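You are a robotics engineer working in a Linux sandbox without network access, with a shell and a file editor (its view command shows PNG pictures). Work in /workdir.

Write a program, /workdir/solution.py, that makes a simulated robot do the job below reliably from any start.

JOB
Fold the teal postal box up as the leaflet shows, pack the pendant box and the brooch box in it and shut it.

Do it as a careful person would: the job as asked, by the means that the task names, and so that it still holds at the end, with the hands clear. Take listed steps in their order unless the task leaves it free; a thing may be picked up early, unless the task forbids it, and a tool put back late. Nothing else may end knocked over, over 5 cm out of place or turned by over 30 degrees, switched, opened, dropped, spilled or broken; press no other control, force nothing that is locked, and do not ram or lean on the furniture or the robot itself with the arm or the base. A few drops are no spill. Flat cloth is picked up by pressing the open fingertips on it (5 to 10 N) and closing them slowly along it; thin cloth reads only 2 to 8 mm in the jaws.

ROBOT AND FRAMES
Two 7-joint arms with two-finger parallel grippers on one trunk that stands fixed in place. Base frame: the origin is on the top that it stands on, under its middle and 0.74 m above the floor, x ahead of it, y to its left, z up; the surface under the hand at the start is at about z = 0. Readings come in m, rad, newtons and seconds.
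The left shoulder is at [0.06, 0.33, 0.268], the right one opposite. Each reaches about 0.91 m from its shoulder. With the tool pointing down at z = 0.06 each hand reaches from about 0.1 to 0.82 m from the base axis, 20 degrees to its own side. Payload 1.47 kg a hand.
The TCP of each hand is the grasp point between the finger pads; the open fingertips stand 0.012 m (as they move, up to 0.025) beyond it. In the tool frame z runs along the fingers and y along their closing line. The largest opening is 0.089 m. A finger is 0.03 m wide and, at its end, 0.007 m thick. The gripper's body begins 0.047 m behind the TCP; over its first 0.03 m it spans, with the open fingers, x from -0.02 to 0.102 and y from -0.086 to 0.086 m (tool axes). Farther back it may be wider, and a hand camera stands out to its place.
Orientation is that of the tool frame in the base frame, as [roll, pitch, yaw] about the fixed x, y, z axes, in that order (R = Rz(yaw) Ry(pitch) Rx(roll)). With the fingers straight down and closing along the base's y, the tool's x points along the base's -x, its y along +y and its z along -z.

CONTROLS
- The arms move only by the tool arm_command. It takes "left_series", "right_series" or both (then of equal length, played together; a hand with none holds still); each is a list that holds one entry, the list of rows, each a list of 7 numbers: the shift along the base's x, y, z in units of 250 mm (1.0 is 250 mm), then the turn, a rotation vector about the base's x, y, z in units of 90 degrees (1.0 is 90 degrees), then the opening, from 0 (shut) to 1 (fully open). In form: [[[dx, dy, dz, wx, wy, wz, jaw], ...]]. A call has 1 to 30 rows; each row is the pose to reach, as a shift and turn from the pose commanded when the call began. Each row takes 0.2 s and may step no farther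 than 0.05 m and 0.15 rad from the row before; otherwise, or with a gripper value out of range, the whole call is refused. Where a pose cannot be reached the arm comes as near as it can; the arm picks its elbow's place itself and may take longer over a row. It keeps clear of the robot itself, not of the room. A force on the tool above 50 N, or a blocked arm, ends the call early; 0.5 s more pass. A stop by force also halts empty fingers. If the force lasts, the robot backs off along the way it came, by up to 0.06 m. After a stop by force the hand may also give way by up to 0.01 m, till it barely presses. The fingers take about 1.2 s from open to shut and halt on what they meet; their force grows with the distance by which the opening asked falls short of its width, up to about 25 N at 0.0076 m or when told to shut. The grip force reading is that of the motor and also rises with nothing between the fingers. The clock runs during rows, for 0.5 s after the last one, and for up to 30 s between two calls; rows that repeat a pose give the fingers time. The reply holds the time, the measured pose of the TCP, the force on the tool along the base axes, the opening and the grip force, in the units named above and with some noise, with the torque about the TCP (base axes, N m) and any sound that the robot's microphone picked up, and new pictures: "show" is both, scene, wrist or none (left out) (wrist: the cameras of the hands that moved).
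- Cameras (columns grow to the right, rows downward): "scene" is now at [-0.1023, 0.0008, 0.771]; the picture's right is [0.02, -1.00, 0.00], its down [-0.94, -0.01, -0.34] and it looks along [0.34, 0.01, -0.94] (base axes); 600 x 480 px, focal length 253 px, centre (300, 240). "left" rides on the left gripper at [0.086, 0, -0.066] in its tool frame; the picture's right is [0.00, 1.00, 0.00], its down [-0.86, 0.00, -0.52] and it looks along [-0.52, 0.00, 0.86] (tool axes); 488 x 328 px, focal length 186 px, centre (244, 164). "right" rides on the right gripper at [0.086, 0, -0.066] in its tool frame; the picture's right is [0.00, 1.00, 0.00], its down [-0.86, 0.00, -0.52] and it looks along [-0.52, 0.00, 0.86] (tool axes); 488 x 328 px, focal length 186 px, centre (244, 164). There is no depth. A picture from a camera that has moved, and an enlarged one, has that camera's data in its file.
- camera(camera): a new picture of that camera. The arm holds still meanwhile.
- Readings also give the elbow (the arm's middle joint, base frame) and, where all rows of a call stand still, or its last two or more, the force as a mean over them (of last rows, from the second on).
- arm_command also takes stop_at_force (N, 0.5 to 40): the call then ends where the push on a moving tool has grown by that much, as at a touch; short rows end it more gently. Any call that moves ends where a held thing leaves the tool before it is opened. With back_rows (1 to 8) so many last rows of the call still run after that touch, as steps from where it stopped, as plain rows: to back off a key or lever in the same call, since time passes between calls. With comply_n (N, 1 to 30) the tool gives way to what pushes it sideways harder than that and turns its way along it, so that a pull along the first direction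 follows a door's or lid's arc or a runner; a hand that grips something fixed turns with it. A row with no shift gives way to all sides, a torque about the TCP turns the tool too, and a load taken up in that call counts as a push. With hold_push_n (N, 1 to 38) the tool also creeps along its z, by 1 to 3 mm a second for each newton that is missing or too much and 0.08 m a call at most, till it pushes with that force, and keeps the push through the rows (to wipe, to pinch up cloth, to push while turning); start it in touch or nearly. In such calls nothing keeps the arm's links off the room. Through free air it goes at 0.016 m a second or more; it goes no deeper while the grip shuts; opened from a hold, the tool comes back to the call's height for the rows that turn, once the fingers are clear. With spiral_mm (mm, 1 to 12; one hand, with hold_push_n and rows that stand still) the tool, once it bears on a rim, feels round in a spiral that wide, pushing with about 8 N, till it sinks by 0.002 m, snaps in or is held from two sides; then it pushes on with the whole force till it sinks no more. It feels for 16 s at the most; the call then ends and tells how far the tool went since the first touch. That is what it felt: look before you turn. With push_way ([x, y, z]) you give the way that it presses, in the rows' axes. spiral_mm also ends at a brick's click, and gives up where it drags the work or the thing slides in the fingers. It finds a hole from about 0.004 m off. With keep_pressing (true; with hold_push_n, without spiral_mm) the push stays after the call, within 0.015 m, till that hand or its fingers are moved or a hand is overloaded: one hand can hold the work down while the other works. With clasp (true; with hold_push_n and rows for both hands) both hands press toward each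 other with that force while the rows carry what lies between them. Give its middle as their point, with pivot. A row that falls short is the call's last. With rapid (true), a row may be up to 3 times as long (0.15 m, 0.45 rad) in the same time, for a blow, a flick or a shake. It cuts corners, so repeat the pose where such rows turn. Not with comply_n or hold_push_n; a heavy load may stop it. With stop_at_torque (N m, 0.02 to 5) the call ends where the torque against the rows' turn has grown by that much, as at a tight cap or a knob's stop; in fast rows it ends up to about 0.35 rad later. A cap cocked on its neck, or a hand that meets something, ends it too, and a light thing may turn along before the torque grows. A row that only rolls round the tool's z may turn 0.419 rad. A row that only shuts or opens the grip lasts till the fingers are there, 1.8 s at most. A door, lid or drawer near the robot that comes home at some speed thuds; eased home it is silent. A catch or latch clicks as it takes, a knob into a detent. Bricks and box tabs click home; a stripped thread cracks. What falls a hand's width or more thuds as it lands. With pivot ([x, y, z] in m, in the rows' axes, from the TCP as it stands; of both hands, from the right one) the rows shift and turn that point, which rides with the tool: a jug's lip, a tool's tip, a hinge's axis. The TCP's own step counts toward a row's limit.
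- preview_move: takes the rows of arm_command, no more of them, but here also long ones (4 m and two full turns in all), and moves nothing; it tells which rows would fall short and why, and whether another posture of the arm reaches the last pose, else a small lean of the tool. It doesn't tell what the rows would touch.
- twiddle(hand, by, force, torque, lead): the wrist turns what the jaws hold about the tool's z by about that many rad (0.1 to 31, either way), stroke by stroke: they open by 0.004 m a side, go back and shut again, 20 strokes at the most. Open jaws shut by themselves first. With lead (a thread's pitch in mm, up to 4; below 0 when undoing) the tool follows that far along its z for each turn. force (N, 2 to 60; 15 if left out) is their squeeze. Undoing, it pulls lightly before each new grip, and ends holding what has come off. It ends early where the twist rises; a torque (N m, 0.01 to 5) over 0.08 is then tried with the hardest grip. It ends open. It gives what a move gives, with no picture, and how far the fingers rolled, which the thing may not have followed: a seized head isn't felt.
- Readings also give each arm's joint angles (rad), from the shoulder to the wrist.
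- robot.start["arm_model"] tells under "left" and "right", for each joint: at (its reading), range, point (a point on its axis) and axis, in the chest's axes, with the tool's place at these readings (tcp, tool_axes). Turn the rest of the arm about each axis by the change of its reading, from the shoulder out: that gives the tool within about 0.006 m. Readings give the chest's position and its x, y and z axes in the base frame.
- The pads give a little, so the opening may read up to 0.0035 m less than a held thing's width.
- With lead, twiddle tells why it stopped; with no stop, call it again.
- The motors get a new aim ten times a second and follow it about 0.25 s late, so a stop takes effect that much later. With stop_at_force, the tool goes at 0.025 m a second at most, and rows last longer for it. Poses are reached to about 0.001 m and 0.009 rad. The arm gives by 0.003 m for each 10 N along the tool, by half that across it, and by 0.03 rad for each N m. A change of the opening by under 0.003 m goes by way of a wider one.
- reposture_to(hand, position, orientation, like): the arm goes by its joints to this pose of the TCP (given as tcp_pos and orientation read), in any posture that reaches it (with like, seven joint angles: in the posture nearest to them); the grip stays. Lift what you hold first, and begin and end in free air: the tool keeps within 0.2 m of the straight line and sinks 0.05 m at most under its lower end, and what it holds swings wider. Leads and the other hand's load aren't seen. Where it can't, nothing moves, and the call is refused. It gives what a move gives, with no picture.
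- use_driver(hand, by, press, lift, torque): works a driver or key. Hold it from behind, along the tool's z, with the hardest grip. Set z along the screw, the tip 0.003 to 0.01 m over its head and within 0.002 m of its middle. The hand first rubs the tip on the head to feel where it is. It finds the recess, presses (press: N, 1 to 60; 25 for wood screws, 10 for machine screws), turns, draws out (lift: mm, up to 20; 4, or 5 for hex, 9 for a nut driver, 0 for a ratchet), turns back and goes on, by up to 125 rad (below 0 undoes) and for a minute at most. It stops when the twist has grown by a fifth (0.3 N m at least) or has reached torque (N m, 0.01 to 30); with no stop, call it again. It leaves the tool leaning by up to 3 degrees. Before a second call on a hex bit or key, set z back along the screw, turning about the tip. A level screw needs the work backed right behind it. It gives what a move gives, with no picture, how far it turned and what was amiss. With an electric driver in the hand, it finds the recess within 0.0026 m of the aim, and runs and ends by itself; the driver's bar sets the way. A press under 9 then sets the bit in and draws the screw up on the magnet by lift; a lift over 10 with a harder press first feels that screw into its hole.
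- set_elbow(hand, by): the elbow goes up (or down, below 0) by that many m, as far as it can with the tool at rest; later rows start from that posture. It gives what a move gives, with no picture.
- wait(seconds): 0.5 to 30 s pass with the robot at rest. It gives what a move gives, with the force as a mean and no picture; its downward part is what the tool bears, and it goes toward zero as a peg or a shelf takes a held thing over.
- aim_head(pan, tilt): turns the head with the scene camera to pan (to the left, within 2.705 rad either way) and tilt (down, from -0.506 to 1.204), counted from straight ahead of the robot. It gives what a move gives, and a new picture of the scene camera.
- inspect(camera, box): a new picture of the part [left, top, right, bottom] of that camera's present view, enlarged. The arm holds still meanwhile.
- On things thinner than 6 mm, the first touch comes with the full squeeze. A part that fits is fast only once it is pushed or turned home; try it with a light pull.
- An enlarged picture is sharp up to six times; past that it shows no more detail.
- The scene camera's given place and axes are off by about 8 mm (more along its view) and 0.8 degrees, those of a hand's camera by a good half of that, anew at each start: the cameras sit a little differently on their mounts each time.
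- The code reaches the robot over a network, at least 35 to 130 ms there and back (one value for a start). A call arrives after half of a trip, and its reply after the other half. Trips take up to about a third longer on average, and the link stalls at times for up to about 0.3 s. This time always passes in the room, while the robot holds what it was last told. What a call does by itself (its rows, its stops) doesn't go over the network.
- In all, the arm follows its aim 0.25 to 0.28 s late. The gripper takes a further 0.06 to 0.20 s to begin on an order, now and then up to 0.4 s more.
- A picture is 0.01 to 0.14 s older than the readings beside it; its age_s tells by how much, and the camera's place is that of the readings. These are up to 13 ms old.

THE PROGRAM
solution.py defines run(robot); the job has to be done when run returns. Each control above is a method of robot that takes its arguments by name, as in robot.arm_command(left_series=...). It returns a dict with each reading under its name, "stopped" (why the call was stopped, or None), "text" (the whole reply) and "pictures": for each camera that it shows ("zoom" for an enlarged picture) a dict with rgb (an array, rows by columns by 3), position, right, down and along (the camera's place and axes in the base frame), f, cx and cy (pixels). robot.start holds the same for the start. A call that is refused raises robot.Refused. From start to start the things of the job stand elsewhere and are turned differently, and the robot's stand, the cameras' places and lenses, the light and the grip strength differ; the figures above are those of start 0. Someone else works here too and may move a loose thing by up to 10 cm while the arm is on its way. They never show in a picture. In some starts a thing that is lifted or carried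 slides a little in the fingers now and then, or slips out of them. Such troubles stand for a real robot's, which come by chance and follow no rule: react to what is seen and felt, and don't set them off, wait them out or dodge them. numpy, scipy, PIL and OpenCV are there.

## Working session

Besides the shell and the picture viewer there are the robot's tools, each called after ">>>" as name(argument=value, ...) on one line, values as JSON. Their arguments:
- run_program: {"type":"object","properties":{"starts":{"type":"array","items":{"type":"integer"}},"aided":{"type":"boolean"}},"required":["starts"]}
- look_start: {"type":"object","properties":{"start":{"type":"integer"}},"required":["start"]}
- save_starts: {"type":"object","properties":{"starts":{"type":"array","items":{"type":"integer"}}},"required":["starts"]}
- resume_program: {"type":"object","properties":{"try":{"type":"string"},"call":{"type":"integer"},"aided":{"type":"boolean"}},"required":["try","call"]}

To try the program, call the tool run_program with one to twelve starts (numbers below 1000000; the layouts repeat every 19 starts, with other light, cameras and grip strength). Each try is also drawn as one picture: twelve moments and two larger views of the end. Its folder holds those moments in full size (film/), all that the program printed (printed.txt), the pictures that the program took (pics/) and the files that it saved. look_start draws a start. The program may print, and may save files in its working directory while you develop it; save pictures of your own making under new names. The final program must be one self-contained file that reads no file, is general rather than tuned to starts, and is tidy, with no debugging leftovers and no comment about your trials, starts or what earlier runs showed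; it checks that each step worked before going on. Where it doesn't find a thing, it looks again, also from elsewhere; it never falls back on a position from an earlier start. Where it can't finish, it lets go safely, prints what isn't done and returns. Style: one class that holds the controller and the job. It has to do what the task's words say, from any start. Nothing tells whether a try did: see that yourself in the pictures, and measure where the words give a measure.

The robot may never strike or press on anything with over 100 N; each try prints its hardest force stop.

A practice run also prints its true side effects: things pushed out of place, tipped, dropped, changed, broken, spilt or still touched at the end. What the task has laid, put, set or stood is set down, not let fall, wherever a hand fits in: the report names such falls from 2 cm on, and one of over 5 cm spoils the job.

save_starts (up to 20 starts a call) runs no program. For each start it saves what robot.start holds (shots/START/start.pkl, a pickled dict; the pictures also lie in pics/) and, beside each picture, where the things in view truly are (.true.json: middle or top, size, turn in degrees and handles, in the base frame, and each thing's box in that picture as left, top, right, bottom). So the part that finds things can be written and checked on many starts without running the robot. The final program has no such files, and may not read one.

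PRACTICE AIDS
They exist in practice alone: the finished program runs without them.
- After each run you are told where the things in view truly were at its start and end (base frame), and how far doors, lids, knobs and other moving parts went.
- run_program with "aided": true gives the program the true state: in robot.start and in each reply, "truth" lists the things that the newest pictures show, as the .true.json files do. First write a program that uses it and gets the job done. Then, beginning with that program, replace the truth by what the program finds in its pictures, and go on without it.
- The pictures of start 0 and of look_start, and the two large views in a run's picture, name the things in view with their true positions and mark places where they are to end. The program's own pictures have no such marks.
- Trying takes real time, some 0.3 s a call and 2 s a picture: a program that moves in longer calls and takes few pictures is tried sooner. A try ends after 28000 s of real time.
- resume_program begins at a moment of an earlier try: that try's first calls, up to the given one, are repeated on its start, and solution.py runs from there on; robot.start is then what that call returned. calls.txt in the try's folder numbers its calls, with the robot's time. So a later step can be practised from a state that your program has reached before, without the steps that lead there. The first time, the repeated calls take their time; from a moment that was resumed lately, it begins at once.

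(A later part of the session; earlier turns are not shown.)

```bash
cd /workdir && cat src/e_vision.py; cat t42.py s42.py
```

```text
    # Vision

    def eye(self, view, mount=None):
        """A camera's place and axes, corrected for the way it sits on its mount."""
        mount = self.mounts[view.camera] if mount is None else mount
        return view.position + mount[3:] @ view.axes, turn(mount[:3]) @ view.axes

    def project(self, view, points, mount=None):
        position, axes = self.eye(view, mount)
        seen = (points - position) @ axes.T
        return view.centre + view.f * seen[..., :2] / np.maximum(seen[..., 2:], 1e-3)

    def rays(self, view, pixels=None):
        if pixels is None:
            pixels = np.stack(np.indices(view.shape)[::-1], -1)
        flat = (pixels - view.centre) / view.f
        rays = np.concatenate([flat, np.ones_like(flat[..., :1])], -1) @ self.eye(view)[1]
        return rays / np.linalg.norm(rays, axis=-1, keepdims=True)

    def on_table(self, view):
        """Which pixels look toward the table top."""
        position, rays = self.eye(view)[0], self.rays(view)
        ground = position - rays * position[2] / np.minimum(rays[..., 2:], -1e-3)
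        return self.beyond_edges(ground).max(-1) < -10

    @staticmethod
    def sample(image, pixels, outside=0):
        flat = np.clip(pixels, -1e4, 1e4).reshape(-1, 2)
        return ndimage.map_coordinates(image, flat.T[::-1], np.float32, order=1, cval=outside
                                       ).reshape(pixels.shape[:-1])

    def balance(self, camera, tints, levels):
        """The tint and the brightness that a camera gives the grey table top."""
        grey, brightness = self.greys.get(camera, (np.zeros(2), 120))
        for window in (0.2,) if camera in self.greys else (0.36, 0.28, 0.2):
            plain = np.abs(tints - grey).max(-1) < window
            if plain.sum() > 2000:
                grey, brightness = np.median(tints[plain], 0), np.median(levels[plain])
                self.greys[camera] = grey, brightness
        return grey, brightness

    def see(self, camera, picture=None):
        """A picture as maps of the colours that matter, and of what the robot hides."""
        picture = picture or self.call('camera', camera=camera)['pictures'][camera]
        view = View(camera, np.array(picture['position']) * 1000,
                    np.array([picture[axis] for axis in ('right', 'down', 'along')]),
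                    picture['f'], np.array([picture['cx'], picture['cy']]) - 0.5,
                    picture['rgb'].shape[:2], None, None)
        position, rays = self.eye(view)[0], self.rays(view).astype(np.float32)
        balls = [ball for hand in HANDS for ball in self.balls_now(hand)]
        balls += [(MAST_SLANT * z, 0, 120 + z, 22) for z in range(0, 560, 20)]
        balls += [(x, 0, 105, 33) for x in range(-95, 60, 25)] + [(0, 0, 5, 56)]
        hidden = np.zeros(view.shape, bool)
        for *middle, radius in balls:
            middle = np.float32(middle - position)
            if middle @ middle > (radius + 15) ** 2:
                hidden |= rays @ middle > np.sqrt(middle @ middle - (radius + 2) ** 2)

        rgb = cv2.GaussianBlur(picture['rgb'].astype(np.float32), (0, 0), 0.7) + 6
        tint = np.log(rgb[..., [0, 2]] / rgb[..., 1:2])
        top = self.on_table(view) & ~hidden & (rgb.max(-1) < 255)
        grey, brightness = self.balance(camera, tint[top], rgb[top, 1])
        red, blue = np.moveaxis(tint - grey, -1, 0)
        dark = (rgb.max(-1) < 0.3 * brightness) & (np.maximum(abs(red), abs(blue)) < 0.2)
        hidden |= ndimage.binary_dilation(ndimage.binary_opening(dark, iterations=2), iterations=3)
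        soft_red, soft_blue = (cv2.GaussianBlur(part, (0, 0), 1.2) for part in (red, blue))
        pale = (np.abs(soft_red - 0.02) < 0.07) & (rgb.max(-1) < 258)
        peak = np.percentile(rgb[..., 1], 99.8)  # overexposed, cream comes out as plain white
        white = max(min(0.89 * peak, 210), brightness + 12)
        glare = np.clip((rgb[..., 1] - white) / (0.1 * peak), 0, 1)
        cream = np.clip((-blue - 0.04) / 0.13, 0, 1) * (np.abs(red - 0.03) < 0.16)
        colours = {
            BOX: np.clip((blue - red - 2 * np.abs(blue)) / 0.5 - 0.05, 0, 1),
            'pendant box': np.maximum(cream, glare),
            'brooch box': np.clip(np.minimum(red / 0.28, blue / 0.36), 0, 1),
            'drawing': np.clip(np.minimum(blue - red, -red) / 0.12 - 0.3, 0, 1),
            'shade': np.log(rgb.sum(-1)),
            'grey': pale & (np.abs(soft_blue) < 0.035),
            'beige': pale & (np.abs(soft_blue + 0.1) < 0.055),
            'green': (soft_red < -0.12) & (soft_blue < -0.15),
            'wood': (soft_red > 0.12) & (soft_blue < -0.2)}
        return view._replace(colours={k: v.astype(np.float32) for k, v in colours.items()},
                             hidden=hidden)

    def covered(self, view, points, grow):
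        """The pixels of the convex shape spanned by some points."""
        mask = np.zeros(view.shape, np.uint8)
        pixels = self.project(view, points)
        pixels = pixels[np.abs(pixels).max(1) < 1e4]
        if len(pixels) > 2:
            cv2.fillConvexPoly(mask, cv2.convexHull(pixels.round().astype(np.int32)), 1)
        return cv2.dilate(mask, np.ones((2 * grow + 1,) * 2)) > 0

    @staticmethod
    def on_leaflet(spots=((-210, 0), (210, 0), (-210, 297), (210, 297))):
        """Spots on the leaflet's sheet, else its corners, in the frame of its stand."""
        *_, height, run = LEAFLET
        return np.array(spots) @ [(1, 0, 0), np.array([0, run, height]) / np.hypot(run, height)]

    def masked(self, view, thing):
        """The view with the other known things hidden too."""
        hidden = view.hidden.copy()
        if self.leaflet is not None:
            hidden |= self.covered(view, place(self.on_leaflet(), self.leaflet), 2)
        for item in ITEMS:
            if item != thing and self.poses[item] is not None:
                hidden |= self.covered(view, self.surface(item, self.poses[item]), 2)
        if thing != BOX and self.pose is not None:
            for name, (axes, origin) in self.frames(BOX, self.pose).items():
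                points = SOLIDS[name].edges[:, :3] @ axes.T + origin
                if points[:, 2].max() > 15:
                    hidden |= self.covered(view, points, 1)
        return view._replace(hidden=hidden)

    def search(self, evidence, points, middle, spans, steps, signs=1, keep=1):
        """The pose that puts points on the best evidence in the views, and how good that is."""
        best, steps = np.array([middle], float), np.array(steps, float)
        signs = signs * np.ones(len(points))
        for _ in range(3):
            grid = itertools.product(*(step * np.arange(-(span // step), span // step + 1)
                                       for span, step in zip(spans, steps)))
            poses = (best[:, None] + list(grid)).reshape(-1, 3)
            few = slice(0, None, max(1, len(points) * len(poses) // 4_000_000))
            scores, areas = np.zeros((2, len(poses)))
            for view, image in evidence:
                distance = np.linalg.norm(view.position - best[0] * [1, 1, 0])
                image = cv2.GaussianBlur(np.float32(image), (0, 0),
                                         0.5 + 0.4 * steps[0] * view.f / distance)
                for some in batches(len(poses)):
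                    pixels = self.project(view, place(points[few], poses[some]))
                    spread = np.clip(pixels, 0, view.shape[::-1])
                    spread -= spread.mean(1, keepdims=True)
                    area = np.sqrt(np.abs(np.linalg.det(np.swapaxes(spread, 1, 2) @ spread)))
                    scores[some] += area * (self.sample(image, pixels) * signs[few]).mean(1)
                    areas[some] += area
            scores /= areas + 1e-9
            best, spans, steps = poses[np.argsort(-scores)[:keep]], 1.4 * steps, steps / 3
        return best[0], scores.max()

    def find_table(self, views):
        """The table top, and how high whatever stands beyond each of its edges."""
        cell, half = 8, 150
        ground = np.dstack([*(np.indices((2 * half + 1,) * 2)[::-1] - half) * cell,
                            np.zeros((2 * half + 1,) * 2)])
        seen, lines = dict.fromkeys(('grey', 'beige', 'green', 'wood', BOX), 0), []
        for view in views:
            pixels = self.project(view, ground)
            shown = self.sample(view.hidden, pixels, 1) < 0.01
            seen = {colour: np.maximum(known, self.sample(view.colours[colour], pixels) * shown)
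                    for colour, known in seen.items()}
            shade = cv2.GaussianBlur(self.sample(view.colours['shade'], pixels), (0, 0), 0.8)
            slope = np.stack(np.gradient(shade), -1) @ [1j, 1]
            # Squared, the slope tells which way an edge runs, whichever side is the brighter.
            lines.append(slope ** 2 / (abs(slope) ** 2 + 0.02 ** 2)
                         * ndimage.binary_erosion(shown, iterations=3))
        lines = np.take_along_axis(np.array(lines), np.abs(lines).argmax(0)[None], 0)[0]
        evidence = (0.4 * seen['grey'] - 0.2 * seen['beige'] + 2 * seen[BOX]
                    - 2 * (seen['green'] + seen['wood']))
        top = np.ones((TABLE[1] // cell + 1, TABLE[0] // cell + 1))
        rim = np.zeros_like(top)
        rim[:, [0, -1]], rim[[0, -1]] = 1, -1
        fits = []
        for yaw in range(0, 180):
            twist = cv2.getRotationMatrix2D((half, half), yaw, 1)
            edges = (lines * np.exp(-2j * np.radians(yaw))).real
            sums = sum(cv2.filter2D(cv2.warpAffine(np.float32(image), twist, image.shape), -1,
                                    kernel / np.abs(kernel).sum(), borderType=cv2.BORDER_CONSTANT)
                       for image, kernel in ((evidence, top), (edges, rim)))
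            _, score, _, spot = cv2.minMaxLoc(sums)
            fits.append((score, *(spin(yaw)[:2, :2] @ (np.array(spot) - half) * cell), yaw))
        self.table = np.array(max(fits)[1:])
        beyond = self.beyond_edges(ground)
        for edge in range(4):
            strip = (np.abs(beyond[..., edge] - 90) < 60) & (np.sort(beyond)[..., -2] < 0)
            grey, beige, bench, drop, _ = (shares[strip].sum() for shares in seen.values())
            self.edge_heights[edge] = (3000 if grey + beige >= bench + drop else
                                       250 if bench > 0.15 * drop else -1000)

    def find_leaflet(self, views):
        """Seek the leaflet's stand by the teal drawings on its sheet; gives how plain it was."""
        evidence = []
        for view in views:
            shown = ~view.hidden
            if self.pose is not None:
                shown &= ~self.covered(view, self.surface(BOX, self.pose), 1)
            evidence.append((view, (2 * view.colours['drawing'] - 1) * shown))
        spots = [(across, up) + share * ray(angle) * (half, 45) for share in (0.4, 1)
                 for across, up, half in DRAWINGS for angle in range(0, 360, 33)]
        pose, score = self.search(evidence, self.on_leaflet(spots), self.table, (560, 560, 180),
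                                  (25, 25, 8), np.repeat([1, -0.85], len(spots) // 2), 25)
        if score > 0.2:
            self.leaflet = pose
        return score

    def guesses(self, thing, views):
        """Rough poses, anywhere on the table, at which a thing covers its colour in views."""
        evidence, blobs = [], []
        points = self.surface(thing)
        for view in views:
            colour = view.colours[thing] * (self.on_table(view) | (thing == BOX))
            evidence.append((view, (2 * colour - 1) * ~view.hidden))
            solidly = ndimage.binary_opening(colour * ~view.hidden > 0.6, iterations=2)
            _, _, stats, middles = cv2.connectedComponentsWithStats(np.uint8(solidly))
            position = self.eye(view)[0]
            for area, line in zip(stats[1:, 4], self.rays(view, middles[1:])):
                reach = (points[:, 2].mean() - position[2]) / line[2]
                share = area * (reach / view.f) ** 2 / np.ptp(points[:, :2], axis=0).prod()
                blobs.append((abs(np.log(share)), position + reach * line))
        size = np.abs(points[:, :2]).max()
        fits = [self.search(evidence, points, (*middle[:2], yaw), (0.5 * size, 0.5 * size, 45),
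                            (size / 14 + 2, size / 14 + 2, 9))
                for _, middle in sorted(blobs, key=lambda blob: blob[0])[:3]
                for yaw in range(0, 360, 90)]
        return [pose for pose, score in fits if score > 0.2]

    def outline(self, view, frames):
        """Samples of a thing's edges at which its colour should begin or end in a view."""
        names = np.concatenate([[name] * len(SOLIDS[name].edges) for name in frames])
        edges = np.concatenate([SOLIDS[name].edges for name in frames])
        pixels, onward = (self.project(view, self.carried(frames, names, points))
                          for points in (edges[:, :3], edges[:, :3] + edges[:, 3:]))
        along = onward - pixels
        across = along[:, ::-1] * [1, -1] / (np.linalg.norm(along, axis=1, keepdims=True) + 1e-9)
        keep = np.flatnonzero(self.sample(view.hidden, pixels, 1) < 0.01)

        def face(shift):
            return self.shows_face(frames, self.eye(view)[0],
                                   self.rays(view, pixels[keep] + shift * across[keep]))

        ahead, behind = face(0.6), face(-0.6)
        across[keep[behind]] *= -1
        keep = keep[ahead != behind]
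        keep = keep[face(2.2)]  # slivers of a face are lost in the blur
        return names[keep], edges[keep, :3], pixels[keep], across[keep]

    @staticmethod
    def carried(frames, names, points):
        moved = np.empty_like(points)
        for name, (axes, origin) in frames.items():
            mine = names == name
            moved[mine] = points[mine] @ axes.T + origin
        return moved

    def match(self, view, thing, pixels, inward, reach):
        """How far inward the colour really begins at each sample, and how sharply."""
        shifts = np.arange(-reach - 2, reach + 2.1, 0.5)
        line = pixels[:, None] + shifts[:, None] * inward[:, None]
        profile = self.sample(view.colours[thing], line, np.nan)
        profile[self.sample(view.hidden, line) > 0] = np.nan
        rise, shifts = np.nan_to_num(profile[:, 4:] - profile[:, :-4]), shifts[2:-2]
        peak = (rise * np.exp(-0.5 * (shifts / reach) ** 2))[:, 2:-2].argmax(1) + 2
        weights = np.maximum(rise, 1e-6) ** 2 * (np.abs(shifts - shifts[peak, None]) < 1.6)
        return weights @ shifts / weights.sum(1), rise[np.arange(len(peak)), peak]

    def refine(self, thing, views, pose, shape=None, free=(), cameras=(), reaches=(14, 7, 3, 2),
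               least=25):
        """Fit a thing's pose, its free creases and some cameras' mounts to the edges in views.

        The fit's quality is the share of the edges' samples that were met, of some at least.
        """
        shape = shape or self.folds
        start = np.r_[pose, [shape[name] for name in free], np.zeros(6 * len(cameras))]
        doubt = np.r_[15, 15, 8, [8] * len(free), np.tile([0.5] * 3 + [5] * 3, len(cameras))]
        values = start.copy()
        count = 3 + len(free)

        def frames(values):
            return self.frames(thing, values[:3], {**shape, **dict(zip(free, values[3:count]))})

        def misses(values, samples):
            mounts, now = dict(zip(cameras, values[count:].reshape(-1, 6))), frames(values)
            return np.concatenate([
                ((self.project(view, self.carried(now, names, points), mounts.get(view.camera))
                  - targets) * inward).sum(1) for view, names, points, targets, inward in samples])

        for reach in reaches:
            samples, expected = [], 0
            self.mounts.update(zip(cameras, values[count:].reshape(-1, 6)))
            for view in views:
                names, points, pixels, inward = self.outline(view, frames(values))
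                shift, rise = self.match(view, thing, pixels, inward, reach)
                met, expected = rise > 0.15, expected + len(names)
                samples.append((view, names[met], points[met],
                                (pixels + shift[:, None] * inward)[met], inward[met]))
            miss = misses(values, samples)
            rates = np.stack([(misses(values + step, samples) - miss) / step.sum()
                              for step in np.diag(doubt / 100)], 1)
            step = np.zeros(len(values))
            for _ in range(8):
                weights = 0.25 / (1 + ((miss + rates @ step) * 4 / reach) ** 2)
                step = -np.linalg.solve((rates.T * weights) @ rates + np.diag(doubt ** -2.0),
                                        (rates.T * weights) @ miss + (values - start) / doubt ** 2)
            values = values + step
        self.mounts.update(zip(cameras, values[count:].reshape(-1, 6)))
        met = (np.abs(miss + rates @ step) < 0.6 * reaches[-1]).sum()
        return Fit(met / max(expected, least), values[:3],
                   {**shape, **dict(zip(free, values[3:count]))})

    def support(self, views, pose, shape):
        """How well the views bear out the edges and the area of the box in a pose and shape."""
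        frames, total = self.frames(BOX, pose, shape), 0
        for view in views:
            _, _, pixels, inward = self.outline(view, frames)
            total += (np.minimum(self.match(view, BOX, pixels, inward, 1.5)[1], 0.4) - 0.35).sum()
            area = np.any([self.covered(view, SOLIDS[name].edges[:, :3] @ axes.T + origin, 0)
                           for name, (axes, origin) in frames.items()], 0)
            total += (view.colours[BOX][area & ~view.hidden] - 0.5).sum() / 100
        return total

    def fits(self, thing, views, pose, shapes):
        """A thing fitted from a pose: the box in its likeliest shape, on its floor and reared."""
        if thing != BOX:
            close = min(np.linalg.norm(view.position - pose * [1, 1, 0]) for view in views) < 300
            return [self.refine(thing, views, pose, reaches=(14, 7, 4, 4 if close else 2),
                                least=25 if pose is self.poses[thing] else 65)]
        fits, fast = [], LOCKED if self.is_locked(self.folds) else {}
        free = [name for name in list(PANELS)[1:]
                if name not in fast and max(shape[name] for shape in shapes) > 3]
        for reared in (0, 1) if shapes[-1]['back wall'] > 15 else (0,):
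            some = [{**shape, **fast, 'reared': reared} for shape in shapes]
            near = self.refine(BOX, views, pose, some[-1]).pose
            likely = sorted(some, key=partial(self.support, views, near))[-4:]
            fits.append(max((self.refine(BOX, views, near, shape, free, least=100)
                             for shape in likely), key=lambda fit: self.support(views, *fit[1:])))
        return fits

    def find(self, thing, views, shapes=()):
        """Seek a thing where it was, else anywhere, and note what is found; whether it was."""
        views, changed = [self.masked(view, thing) for view in views], bool(shapes)
        shapes = shapes or [self.folds]
        fits = [Fit(0, None, None)]
        if self.poses[thing] is not None:
            fits += self.fits(thing, views, self.poses[thing], shapes)
        if max(fit.quality for fit in fits) < 0.6:
            fits += [fit for pose in self.guesses(thing, views)
                     for fit in self.fits(thing, views, pose, shapes)]
        best = max(fits, key=QUALITY)
        if best.quality > 0.5:
            self.note(thing, best.pose)
            self.folds = best.shape if changed else {**self.folds, 'reared': best.shape['reared']}
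        return best.quality > 0.5

    def check_on(self, item, view):
        """Seek a small box afresh if its place is in plain sight."""
        pixels = None if self.poses[item] is None else self.project(
            view, self.surface(item, self.poses[item]))
        if pixels is None or self.sample(self.masked(view, item).hidden, pixels, 1).mean() < 0.2:
            self.find(item, [view])

"start-picture pipeline against truth; optional synthetic cast (argv: part, castsize)"
from dev import *; import cv2,os
S=load(); globals().update({k:v for k,v in S.items() if not k.startswith('__')})
W=pickle.load(open('worlds.pkl','rb'))
LB={1:(-192,30,95),10:(-248,31,93),11:(-262,38,98),12:(-203,-48,89),13:(-177,-66,93),17:(-204,70,92),18:(-189,-41,98),4:(-238,1,86),7:(-225,-69,93),8:(-236,38,74)}
ids=sorted(map(int,os.listdir('shots')))[int(sys.argv[1])::2]; size=float(sys.argv[2])
if len(sys.argv)>3: ids=list(map(int,sys.argv[3:]))
elif size: ids=[i for i in ids if i not in (516,570002)][::2]
for n in ids:
    r=Fake(n); T=truth(n); g=BoxFolder(r); rng=np.random.default_rng(n); a=rng.uniform(0,360); cast=size*ray(a)
    def tinted(p): return {**p,'rgb':np.clip(p['rgb']*np.exp(np.r_[cast[0],0,cast[1]]-cast.sum()/3),0,255).astype(np.uint8)}
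    p=tinted(r.start['pictures']['scene'])
    if n%19 in LB: T['postal box leaflet']=dict(centre=np.array(LB[n%19][:2])/1000,yaw=LB[n%19][2])
    for _ in range(2):
        v=g.see('scene',p); g.find_table([v])
    fits=[g.refine(BOX,[v],pose) for pose in g.guesses(BOX,[v])]
    if fits: g.refine(BOX,[v],max(fits,key=QUALITY).pose,cameras=['scene'])
    g.find(BOX,[v])
    def err(k,pose,per=360):
        if pose is None or k not in T: return np.full(3,np.nan if k in T else 0)
        d=pose-np.r_[np.array(T[k]['centre'][:2])*1000,T[k]['yaw']]; d[2]=wrap(d[2],per); return d
    e=err('teal postal box',g.pose); sc=g.find_leaflet([v])
    lf=None if g.leaflet is None else g.leaflet+np.r_[ray(g.leaflet[2]+90)*96.5,0]
    for it in ITEMS: g.find(it,[v])
    N=lambda d:np.linalg.norm(d*[1,1,2])
    dt=g.table-W[n%19]['table']; dt[2]=wrap(dt[2],180)
    E=[N(e),N(dt),N(err('postal box leaflet',lf)),*(N(err(it,g.poses[it],90)) for it in ITEMS)]
    wb=[]
    for h in HANDS:
        g.see(h,tinted(r.start['pictures'][h])); wb.append(np.abs(g.greys[h][0]-cast).max() if h in g.greys else -1)
    bad=not (np.array(E)<[30,60,50,30,30]).all() or max(wb)>.17 or sorted(g.edge_heights)!=sorted(W[n%19]['edge_heights'])
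    print('BAD' if bad else 'ok',n,n%19,'a%d'%a,np.round(g.greys['scene'][0]*100-cast*100),'box,table,leaf,p,b',np.round(E),g.edge_heights//1000,'s%.2f'%sc,'wb %.2f %.2f'%tuple(wb),flush=True)
import re,sys,numpy as np,collections
L=[l for f in sys.argv[1:] for l in open(f) if l[:2] in('ok','BA')]
R=[]
for l in L:
    g,E,H=[np.array(list(map(float,x.split()))) for x in re.findall(r'\[(.*?)\]',l)]; w=l.split()
    R.append((int(w[1]),int(w[2]),g,E,tuple(sorted(H)),max(map(float,w[-2:])),l))
maj={k:collections.Counter(r[4] for r in R if r[1]==k).most_common(1)[0][0] for k in {r[1] for r in R}}
print(len(R),'items unseen:',collections.Counter((r[1],'pb'[i]) for r in R for i in (0,1) if np.isnan(r[3][3+i])))
for n,k,g,E,H,wb,l in R:
    if not (E[:3]<[35,65,50]).all() or (E[3:]>35).any() or H.count(3)!=maj[k].count(3) or wb>.17 or np.abs(g).max()>15: print(l[4:],end='')
```

```bash
cd /workdir && cat src/f_motion.py src/z_dev.py; cat t43.py t44.py
```

```text
    # Motion

    def call(self, control, **arguments):
        try:
            reply = getattr(self.robot, control)(**arguments)
        except self.robot.Refused as refusal:
            raise Setback(f'{control} was refused: {refusal}') from refusal
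        if 'left_tcp_pos' in reply:
            self.reading = reply
        self.clicks += ' '.join(re.findall('heard: .*', reply['text'])).count('click')
        for hand, reason in re.findall(r'(left|right) hand (out of reach.*)', reply['text']):
            self.barred[hand].append(self.joints(hand)[0])
            reply['stopped'] = reason
        return reply

    def move(self, hand, path, step=40, swing=7, rest=0, holding=False, **options):
        """Take a hand through way points in the base frame, by steps of a fifth of a second."""
        rows = spaced([self.aim[hand], *path], step, swing)[1:]
        rows += rows[-1:] * rest
        restarts = 0
        while rows:
            start = self.aim[hand]
            tcp = start.tip - start.axes[:, 2] * finger_reach(start.opening)
            opening, series = start.opening, []
            for row in rows[:30]:
                # The gripper makes small changes by way of a wide opening, so they are left out.
                left = abs(rows[-1].opening - row.opening)
                if abs(row.opening - opening) >= 3.6 and not 0.01 < left < 3.6:
                    opening = row.opening
                shift = row.tip - row.axes[:, 2] * finger_reach(opening) - tcp
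                series.append([*shift / 250, *turn_between(start.axes, row.axes) / 90,
                               np.clip(opening / OPEN, 0, 1)])
            reply = self.call('arm_command', **{f'{hand}_series': [np.array(series).tolist()]},
                              **options)
            if not reply['stopped']:
                self.aim[hand] = rows[len(series) - 1]._replace(opening=opening)
                rows = rows[len(series):]
                continue
            done = max(int((re.findall(r'row (\d+)', reply['stopped']) or [1])[0]) - 1, 0)
            helper, press = OTHER[hand], self.aim[OTHER[hand]]
            self.call('wait', seconds=0.6)
            self.aim = {each: self.measured(each) for each in HANDS}
            restarts += 1
            if holding or restarts > 3 or 'held thing' not in reply['stopped']:
                raise Setback(f'the {hand} hand was stopped: {reply["stopped"]}')
            # A stop relaxes both arms, so a hand that held the box down has to press anew.
            if press.tip[2] < self.aim[helper].tip[2] - 2 and self.force(helper)[2] < 10:
                self.move(helper, [press], 5)
            rows = spaced([self.aim[hand], rows[done]], 10, swing)[1:] + rows[done + 1:]

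    def go(self, hand, path, *pace, **options):
        """Take a hand through way points in the box frame."""
        self.move(hand, [placed(point, self.pose) for point in path], *pace, **options)

    def set_jaws(self, hand, opening, rest=1):
        self.move(hand, [self.aim[hand]._replace(opening=opening)], rest=rest)

    def rise(self, hand, height):
        """Loosen the fingers and lift the hand straight up, as far as it will go."""
        opening = max(self.aim[hand].opening + 6, self.measured(hand).opening + 4)
        loose = self.aim[hand]._replace(opening=np.clip(opening, 25, OPEN))
        path = [lifted(loose, 1), raised(loose, max(height, loose.tip[2]))]
        with suppress(Setback):
            self.move(hand, path, 25, rest=1)

    def free_postures(self, hand):
        """Postures in the air, to pass through or to wait in; the first ones are for resting."""
        grid = np.array(list(itertools.product((0, -120, 120), (270, 360, 460), (330, 430, 220),
                                               (-10, 15, -35, 40, -60, 70, -85, 100))))
        camera, far, height, bearing = grid.T
        bearing = -SIDE[hand] * bearing
        tips = np.c_[self.arms[hand]['points'][0, :2] + far[:, None] * ray(bearing), height]
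        joints, found = self.posture(hand, Way(tips, spin(bearing + camera) @ tool(0), OPEN))
        return joints[found & (self.joint_room(hand, joints) > 0.15)]

    def airspace(self, hand, joints, other):
        """The clearance of postures on the way, with the other arm's balls where they are."""
        balls = self.balls(hand, joints, self.aim[hand].opening)
        gaps = [self.clearance(hand, balls), gap(balls[:, 4:], other[4:]) - SHYNESS,
                (balls[:, 17:, 2] - balls[:, 17:, 3]).min(1) - 25]
        if self.pose is not None:
            gaps.append(self.box_gap(balls))
        return np.min(gaps, 0)

    def route(self, hand, ends, other):
        """Postures that lead from one to another, each straight from the last; None if none do."""
        _, _, tcp, axes = self.links(hand, ends)
        above = [self.follow(hand, ends, Way(tcp + height * UP, axes, OPEN), 8)[0]
                 for height in (70, 150, 240)]
        stops = np.concatenate([ends, *above, self.stops[hand]])
        room = self.airspace(hand, stops, other)
        if room[1] < 0:
            return None
        limits = np.minimum(room - 3, 20)
        usable = np.flatnonzero((room > 22) & (self.joint_room(hand, stops) > 0.1)
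                                | (np.arange(len(stops)) < 8))
        lengths = np.linalg.norm((stops[:, None] - stops) * [3, 3, 2, 2, 1, 1, 0.6], axis=-1)

        def clear(first, second):
            first, second = np.broadcast_arrays(first, second)
            count = int(lengths[first, second].max() * 4) + 3
            joints = np.linspace(stops[first], stops[second], count, axis=1).reshape(-1, 7)
            room = np.concatenate([self.airspace(hand, joints[some], other)
                                   for some in batches(len(joints))]).reshape(len(first), -1)
            floor = np.minimum(np.minimum(limits[first], limits[second]), 20)
            return (room > np.maximum(floor, limits[:2].min())[:, None]).all(1)

        for pool in (usable[:2], usable[:8], usable):
            pairs = np.array(list(itertools.product(pool[clear(0, pool)], pool[clear(pool, 1)])))
            first, second = pairs.T
            pairs = pairs[np.argsort(lengths[0, first] + lengths[first, second]
                                     + lengths[second, 1], kind='stable')][:400]
            for some in np.array_split(pairs, len(pairs) // 25 + 1):
                good = some[clear(*some.T)]
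                if len(good):
                    return stops[[i for i in dict.fromkeys(good[0]) if i > 1] + [1]]
        return None

    def swing_through(self, hand, postures):
        """Go by the joints, in hops short enough to keep to the planned way."""
        for goal in postures:
            start = self.joints(hand)[0]
            count = int(np.abs((goal - start) * [1, 1, 1, 1, 0.7, 0.7, 0.5]).max() / 0.8) + 1
            for joints in np.linspace(start, goal, count + 1)[1:]:
                _, _, tcp, axes = self.links(hand, np.linspace(self.joints(hand)[0], joints, 6))
                opening = self.aim[hand].opening
                path = [Way(*point, opening)
                        for point in zip(tcp + axes[..., 2] * finger_reach(opening), axes)]
                try:
                    stopped = self.call(
                        'reposture_to', hand=hand, position=(tcp[-1] / 1000).tolist(),
                        orientation=Rotation.from_matrix(axes[-1]).as_euler('xyz').tolist(),
                        like=joints.tolist())['stopped']
                except Setback:
                    self.move(hand, path[1:], 20, 4)
                    stopped = np.abs(self.joints(hand) - joints).max() > 0.25 and 'off its way'
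                self.aim[hand] = path[-1]
                if stopped:
                    self.aim = {each: self.measured(each) for each in HANDS}
                    raise Setback(f'the {hand} arm was stopped: {stopped}')

    def travel(self, *legs):
        """Go to a series of (hand, posture), if the whole series is clear; whether it is."""
        now, routes = {hand: self.joints(hand) for hand in HANDS}, []
        for hand, goal in legs:
            other = self.balls(OTHER[hand], now[OTHER[hand]], self.aim[OTHER[hand]].opening)[0]
            routes.append(self.route(hand, np.r_[now[hand], [goal]], other))
            if routes[-1] is None:
                return False
            now[hand] = goal[None]
        for (hand, _), postures in zip(legs, routes):
            self.swing_through(hand, postures)
        return True

    def waiting_postures(self, hand, busy, wide):
        """A few postures, the nearest first, in which an arm keeps wide of the other's balls."""
        stops = np.r_[self.joints(hand), self.stops[hand]]
        busy = busy[..., 4:, :].reshape(-1, 4)
        room = np.minimum(self.airspace(hand, stops, busy[:5]) + wide - 40,
                          gap(self.balls(hand, stops, OPEN)[:, 4:], busy))
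        order = np.argsort(np.abs(stops - stops[0]).sum(1) + np.maximum(wide - room, 0))
        return stops[order[room[order] > 10][:30:6]]

    def rest(self, skip=0):
        """Draw the arms back, out of each other's way and of the scene camera's."""
        for hand in HANDS * 2:
            clear = self.airspace(hand, self.stops[hand], self.balls_now(OTHER[hand])) > 35
            for goal in self.stops[hand][clear][skip:][:2]:
                if np.abs(goal - self.joints(hand)).max() < 0.1 or self.travel((hand, goal)):
                    break

    def approach(self, goals, busy):
        """Bring the hands to postures, if they can; one without keeps clear of the busy balls."""
        def series():
            choices = [goals]
            for hand in set(HANDS) - set(goals):
                choices = [{**goals, hand: posture}
                           for posture in self.waiting_postures(hand, busy, 40)]
            for choice, order in itertools.product(choices, (HANDS, HANDS[::-1])):
                yield [(hand, choice[hand]) for hand in order]
            for choice, first in itertools.product(choices[:1], goals):
                second = OTHER[first]
                ends = self.balls(first, np.r_[self.joints(first), [goals[first]]], OPEN)
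                for aside in self.waiting_postures(second, ends, 120):
                    yield (second, aside), (first, choice[first]), (second, choice[second])

        if any(self.travel(*legs) for legs in series()):
            return True
        self.rest()
        return any(self.travel(*legs) for legs in series())



SHORT = {'left side': 'ls', 'right side': 'rs', 'left front ear': 'lfe', 'right front ear': 'rfe', 'left back ear': 'lbe',
         'right back ear': 'rbe', 'front wall': 'fw', 'wall top': 'wt', 'inner wall': 'iw', 'back wall': 'bw', 'lid': 'lid',
         'left wing': 'lw', 'right wing': 'rw', 'flap': 'fl'}
import builtins, os
LOG = open('log.txt', 'w')
def log(*a, show=False):
    builtins.print(*a, file=LOG, flush=True)
    if show: builtins.print(*a)
SEEN = Counter()
def print(*a):
    SEEN[str(a[0])[:50]] += 1
    log(*a, show=' with the ' not in str(a[0]) and 'shift' not in str(a[0]) and SEEN[str(a[0])[:50]] < 3)
_call = BoxFolder.call
def call(self, control, **arguments):
    reply = _call(self, control, **arguments)
    self.count = getattr(self, 'count', 0) + 1
    if not hasattr(self, 'truth'): self.truth = {}
    if control not in ('camera', 'aim_head'): self.truth = {}
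    for t in reply.get('truth') or []:
        if control in ('camera', 'aim_head'):
            self.truth[t['name'].replace('teal postal box', '').strip().replace('lid ', '') or BOX] = t
    if reply.get('stopped'):
        log('   STOP', self.count, reply['stopped'][:70], self.reading['left_force'], self.reading['right_force'], show='held thing' not in reply['stopped'])
    for line in reply['text'].split('\n'):
        if 'heard' in line or 'out of reach' in line: log('   !', self.count, line[:120], show='click' not in line)
    if control == 'arm_command' and self.pose is not None:
        h = 'left' if 'left_series' in arguments else 'right'
        builtins.print(self.count, h[0], self.tip(h), f'w{self.measured(h).opening:.0f}', self.force('left'), self.force('right'), ' '.join(f'{x:.2f}' for x in self.joints(h)[0]), file=TRACE, flush=True)
    if control in ('arm_command', 'reposture_to') and self.leaflet is not None:
        for h in HANDS:
            b = self.balls_now(h); c = self.room(b[None, 4:], list(ITEMS))[0]
            if c < 0: log('   tight', self.count, h, round(c), np.argmin([self.room(x[None], list(ITEMS)) for x in b[4:]]) + 4, self.measured(h).tip)
    for t in reply.get('truth') or []:
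        if t['name'] == 'postal box leaflet' and self.leaflet is not None:
            now = np.r_[np.array(t['centre'][:2]) * 1000, t['yaw']]
            if np.abs(now - getattr(self, 'leaf', 0)).max() > 1.5:
                self.leaf = now; e = self.leaflet + np.r_[ray(self.leaflet[2] + 90) * 96.5, 0] - now
                log('   LEAFLET', self.count, now, 'est err', e[:2] @ spin(now[2])[:2, :2], round(wrap(e[2], 180), 1))
    if control == 'wait' and arguments['seconds'] >= 1 and 'truth' in self.robot.start and PEEK:
        T = {t['name'].replace('teal postal box', '').strip().replace('lid ', ''): t for c in ('scene', *HANDS) for t in self.robot.camera(camera=c).get('truth') or []}
        self.count += 3
        log('      peek', ' '.join(f"{SHORT[k]}={t['now']:.0f}" for k, t in T.items() if k in SHORT and abs(t['now'] - self.folds[k]) > 8))
    return reply
PEEK = True
TRACE = open('trace.txt', 'w')
def dev(self, thing, fit):
    T = getattr(self, 'truth', {}); q, pose, folds = fit
    out = f'   [{getattr(self, "count", 0)}] {thing[:7]} q{q:.2f}'
    if pose is None: return log(out)
    out += ' %.0f,%.0f,%.0f' % tuple(pose)
    if thing in ITEMS:
        t = T.get(thing)
        if t: out += ' err %.1f %.1f %.1f' % tuple(np.r_[pose[:2] - np.array(t['centre'][:2]) * 1000, wrap(pose[2] - t['yaw'], 90)])
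        return log(out)
    if BOX in T:
        yaw = T[BOX]['yaw']; flat = not T[BOX].get('tilt')
        cs = [np.array(T[k]['pivot'][:2]) * 1000 - spin(yaw)[:2, :2] @ m for k, m in
              (('back wall', (0, 64)), ('front wall', (0, -64)), ('left side', (-86.5, 0)), ('right side', (86.5, 0))) if k in T and (flat or k == 'back wall')]
        if flat: cs.append(np.array(T[BOX]['centre'][:2]) * 1000)
        else: out += f' tilt{T[BOX]["tilt"]:.0f}'
        if cs: out += ' err ' + ' '.join(f'{x:.1f}' for x in np.r_[(pose[:2] - np.mean(cs, 0)) @ spin(yaw)[:2, :2], wrap(pose[2] - yaw)])
    last = self.__dict__.setdefault('last', {})
    for k, a in folds.items():
        t = T.get(k, {}).get('now', np.nan)
        if k in SHORT and (abs(a - last.get(k, 0)) > 6 or abs(a - t) > 7):
            out += f' {SHORT[k]}={a:.0f}' + (f'({t:.0f})' if abs(a - t) > 1.5 else '' if t == t else '?'); last[k] = a
    log(out + (' reared' if folds['reared'] else ''))
import pickle, copy
_find = BoxFolder.find
STATES = open('states.pkl', 'wb')
def find(self, thing, views, shapes=()):
    keep = {k: getattr(self, k, None) for k in ('aim', 'mounts', 'greys', 'table', 'edge_heights', 'leaflet', 'poses', 'folds', 'count', 'truth')}
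    keep['aim'] = {h: tuple(w) for h, w in self.aim.items()}
    keep['reading'] = {k: v for k, v in self.reading.items() if k not in ('pictures', 'truth', 'text')}
    pickle.dump((keep, thing, [v.camera for v in views], list(shapes)), STATES); STATES.flush()
    self.got = [Fit(0, None, None)]
    found = _find(self, thing, views, shapes)
    self.dev(thing, max(self.got, key=QUALITY))
    return found
_fits, _refine, _best = BoxFolder.fits, BoxFolder.refine, BoxFolder.best_place
def fits(self, *a):
    r = _fits(self, *a); self.got += r; return r
def refine(self, *a, **k):
    r = _refine(self, *a, **k)
    if k.get('cameras'): self.dev('calib' + str(len(k['cameras'])), r)
    return r
def best_place(self, stages, poses, costs):
    r = _best(self, stages, poses, costs)
    print('   shift from', self.pose.round(), 'to', None if r is None else poses[r].round()); return r
BoxFolder.fits, BoxFolder.refine, BoxFolder.best_place = fits, refine, best_place
BoxFolder.find = find
BoxFolder.call, BoxFolder.dev = call, dev
np.set_printoptions(precision=1, suppress=True, linewidth=200)
_withdraw = BoxFolder.withdraw
_work = BoxFolder.work_through
def work(self, st):
    try: _work(self, st)
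    except Setback: raise
    except Exception:
        import traceback; log(traceback.format_exc(), show=True); raise
BoxFolder.work_through = work
def withdraw(self):
    import resource; _withdraw(self); log('rss', resource.getrusage(0).ru_maxrss >> 10)
BoxFolder.withdraw = withdraw
"Monte Carlo: small boxes moved 4..10 cm from their start; which cannot be gripped, and which extra kinds would help"
from dev import *
S=load(); globals().update({k:v for k,v in S.items() if not k.startswith('__')})
W=pickle.load(open('worlds.pkl','rb')); rng=np.random.default_rng(0); left=[]; total=0
def can(g,item,P,kinds,styles=STYLES,top=95):
    ok=np.zeros(len(P),bool)
    for kind,st,hand in itertools.product(kinds,styles,HANDS):
        for grip,w in g.item_grips(item,*kind):
            i=np.flatnonzero(~ok)
            if len(i): ok[i]=g.track(hand,[placed(p,P[i]) for p in (lifted(grip,top),grip)],st,[item])[2].min(1)>=5
    return ok
if __name__=='__main__':
  for n in IDS:
    g=BoxFolder(Fake(n)); g.__dict__.update(W[n])
    for item in ITEMS:
        P=g.poses[item]+np.c_[rng.uniform(40,100,(200,1))*ray(rng.uniform(0,360,200)),rng.uniform(-25,25,200)]
        pts=place(SOLIDS[item].edges[:,:3],P)[...,:2]
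        free=np.ones(len(P),bool)
        for c in ((0,0),(60,330),(60,-330)): free&=np.linalg.norm(P[:,:2]-c,axis=-1)>50
        free&=(g.beyond_edges(place(SOLIDS[item].rim,P)).max((1,2))<0)&(g.leaflet_distance(place(SOLIDS[item].rim,P)).min(1)>0)
        free&=cKDTree(g.surface(BOX,g.pose)[:,:2]).query(pts)[0].min(1)>5
        P=P[free]; ok=can(g,item,P,GRIPS); total+=1
        if not ok.all(): print(n,item,g.poses[item].round(),len(P),'not graspable %.2f'%(1-ok.mean()),flush=True); left.append((n,item,P[~ok],1/len(P)))
  print('overall',sum(len(p)*w for _,_,p,w in left)/total); pickle.dump(left,open('hard.pkl','wb'))
from t43 import *
H=pickle.load(open('hard.pkl','rb'))
H+=[(1,'pendant box',np.array([(7,-259,-49.)]),0)]
G={}
for n,*_ in H:
    G[n]=BoxFolder(Fake(n)); G[n].__dict__.update(W[n])
res={}
ST=((0,0),(0.7,0),(-0.7,0))
for lean,lw,inset in itertools.product((0,12,25,40,55),(0,1),(20,7,-4)):
    row=[]
    for n,item,P,w in H:
        half=ITEMS[item][1-lw]/2
        row.append(can(G[n],item,P,[(lean,lw,half-inset)],ST))
    res[lean,lw,inset]=np.concatenate(row)
wt=np.concatenate([np.full(len(P),w) for _,_,P,w in H]); wt/=wt.sum()
for k,v in res.items(): print(k,'%.2f'%(v@wt),int(v[-1]),end=' | ')
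allok=np.any(list(res.values()),0); print('\nany',allok@wt)
PP=np.concatenate([np.c_[np.full(len(P),n),np.full(len(P),it[0]=='p'),P] for n,it,P,_ in H])
sh=np.array([G[int(n)].arms['left']['points'][0,:2] for n in PP[:,0]])
d=np.c_[PP[:,2],np.abs(PP[:,3])]-sh; print(np.c_[PP,np.hypot(*d.T),np.degrees(np.arctan2(d[:,1],d[:,0]))][~allok].round()[::3])
pickle.dump((res,wt,PP),open('/tmp/res.pkl','wb'))
```

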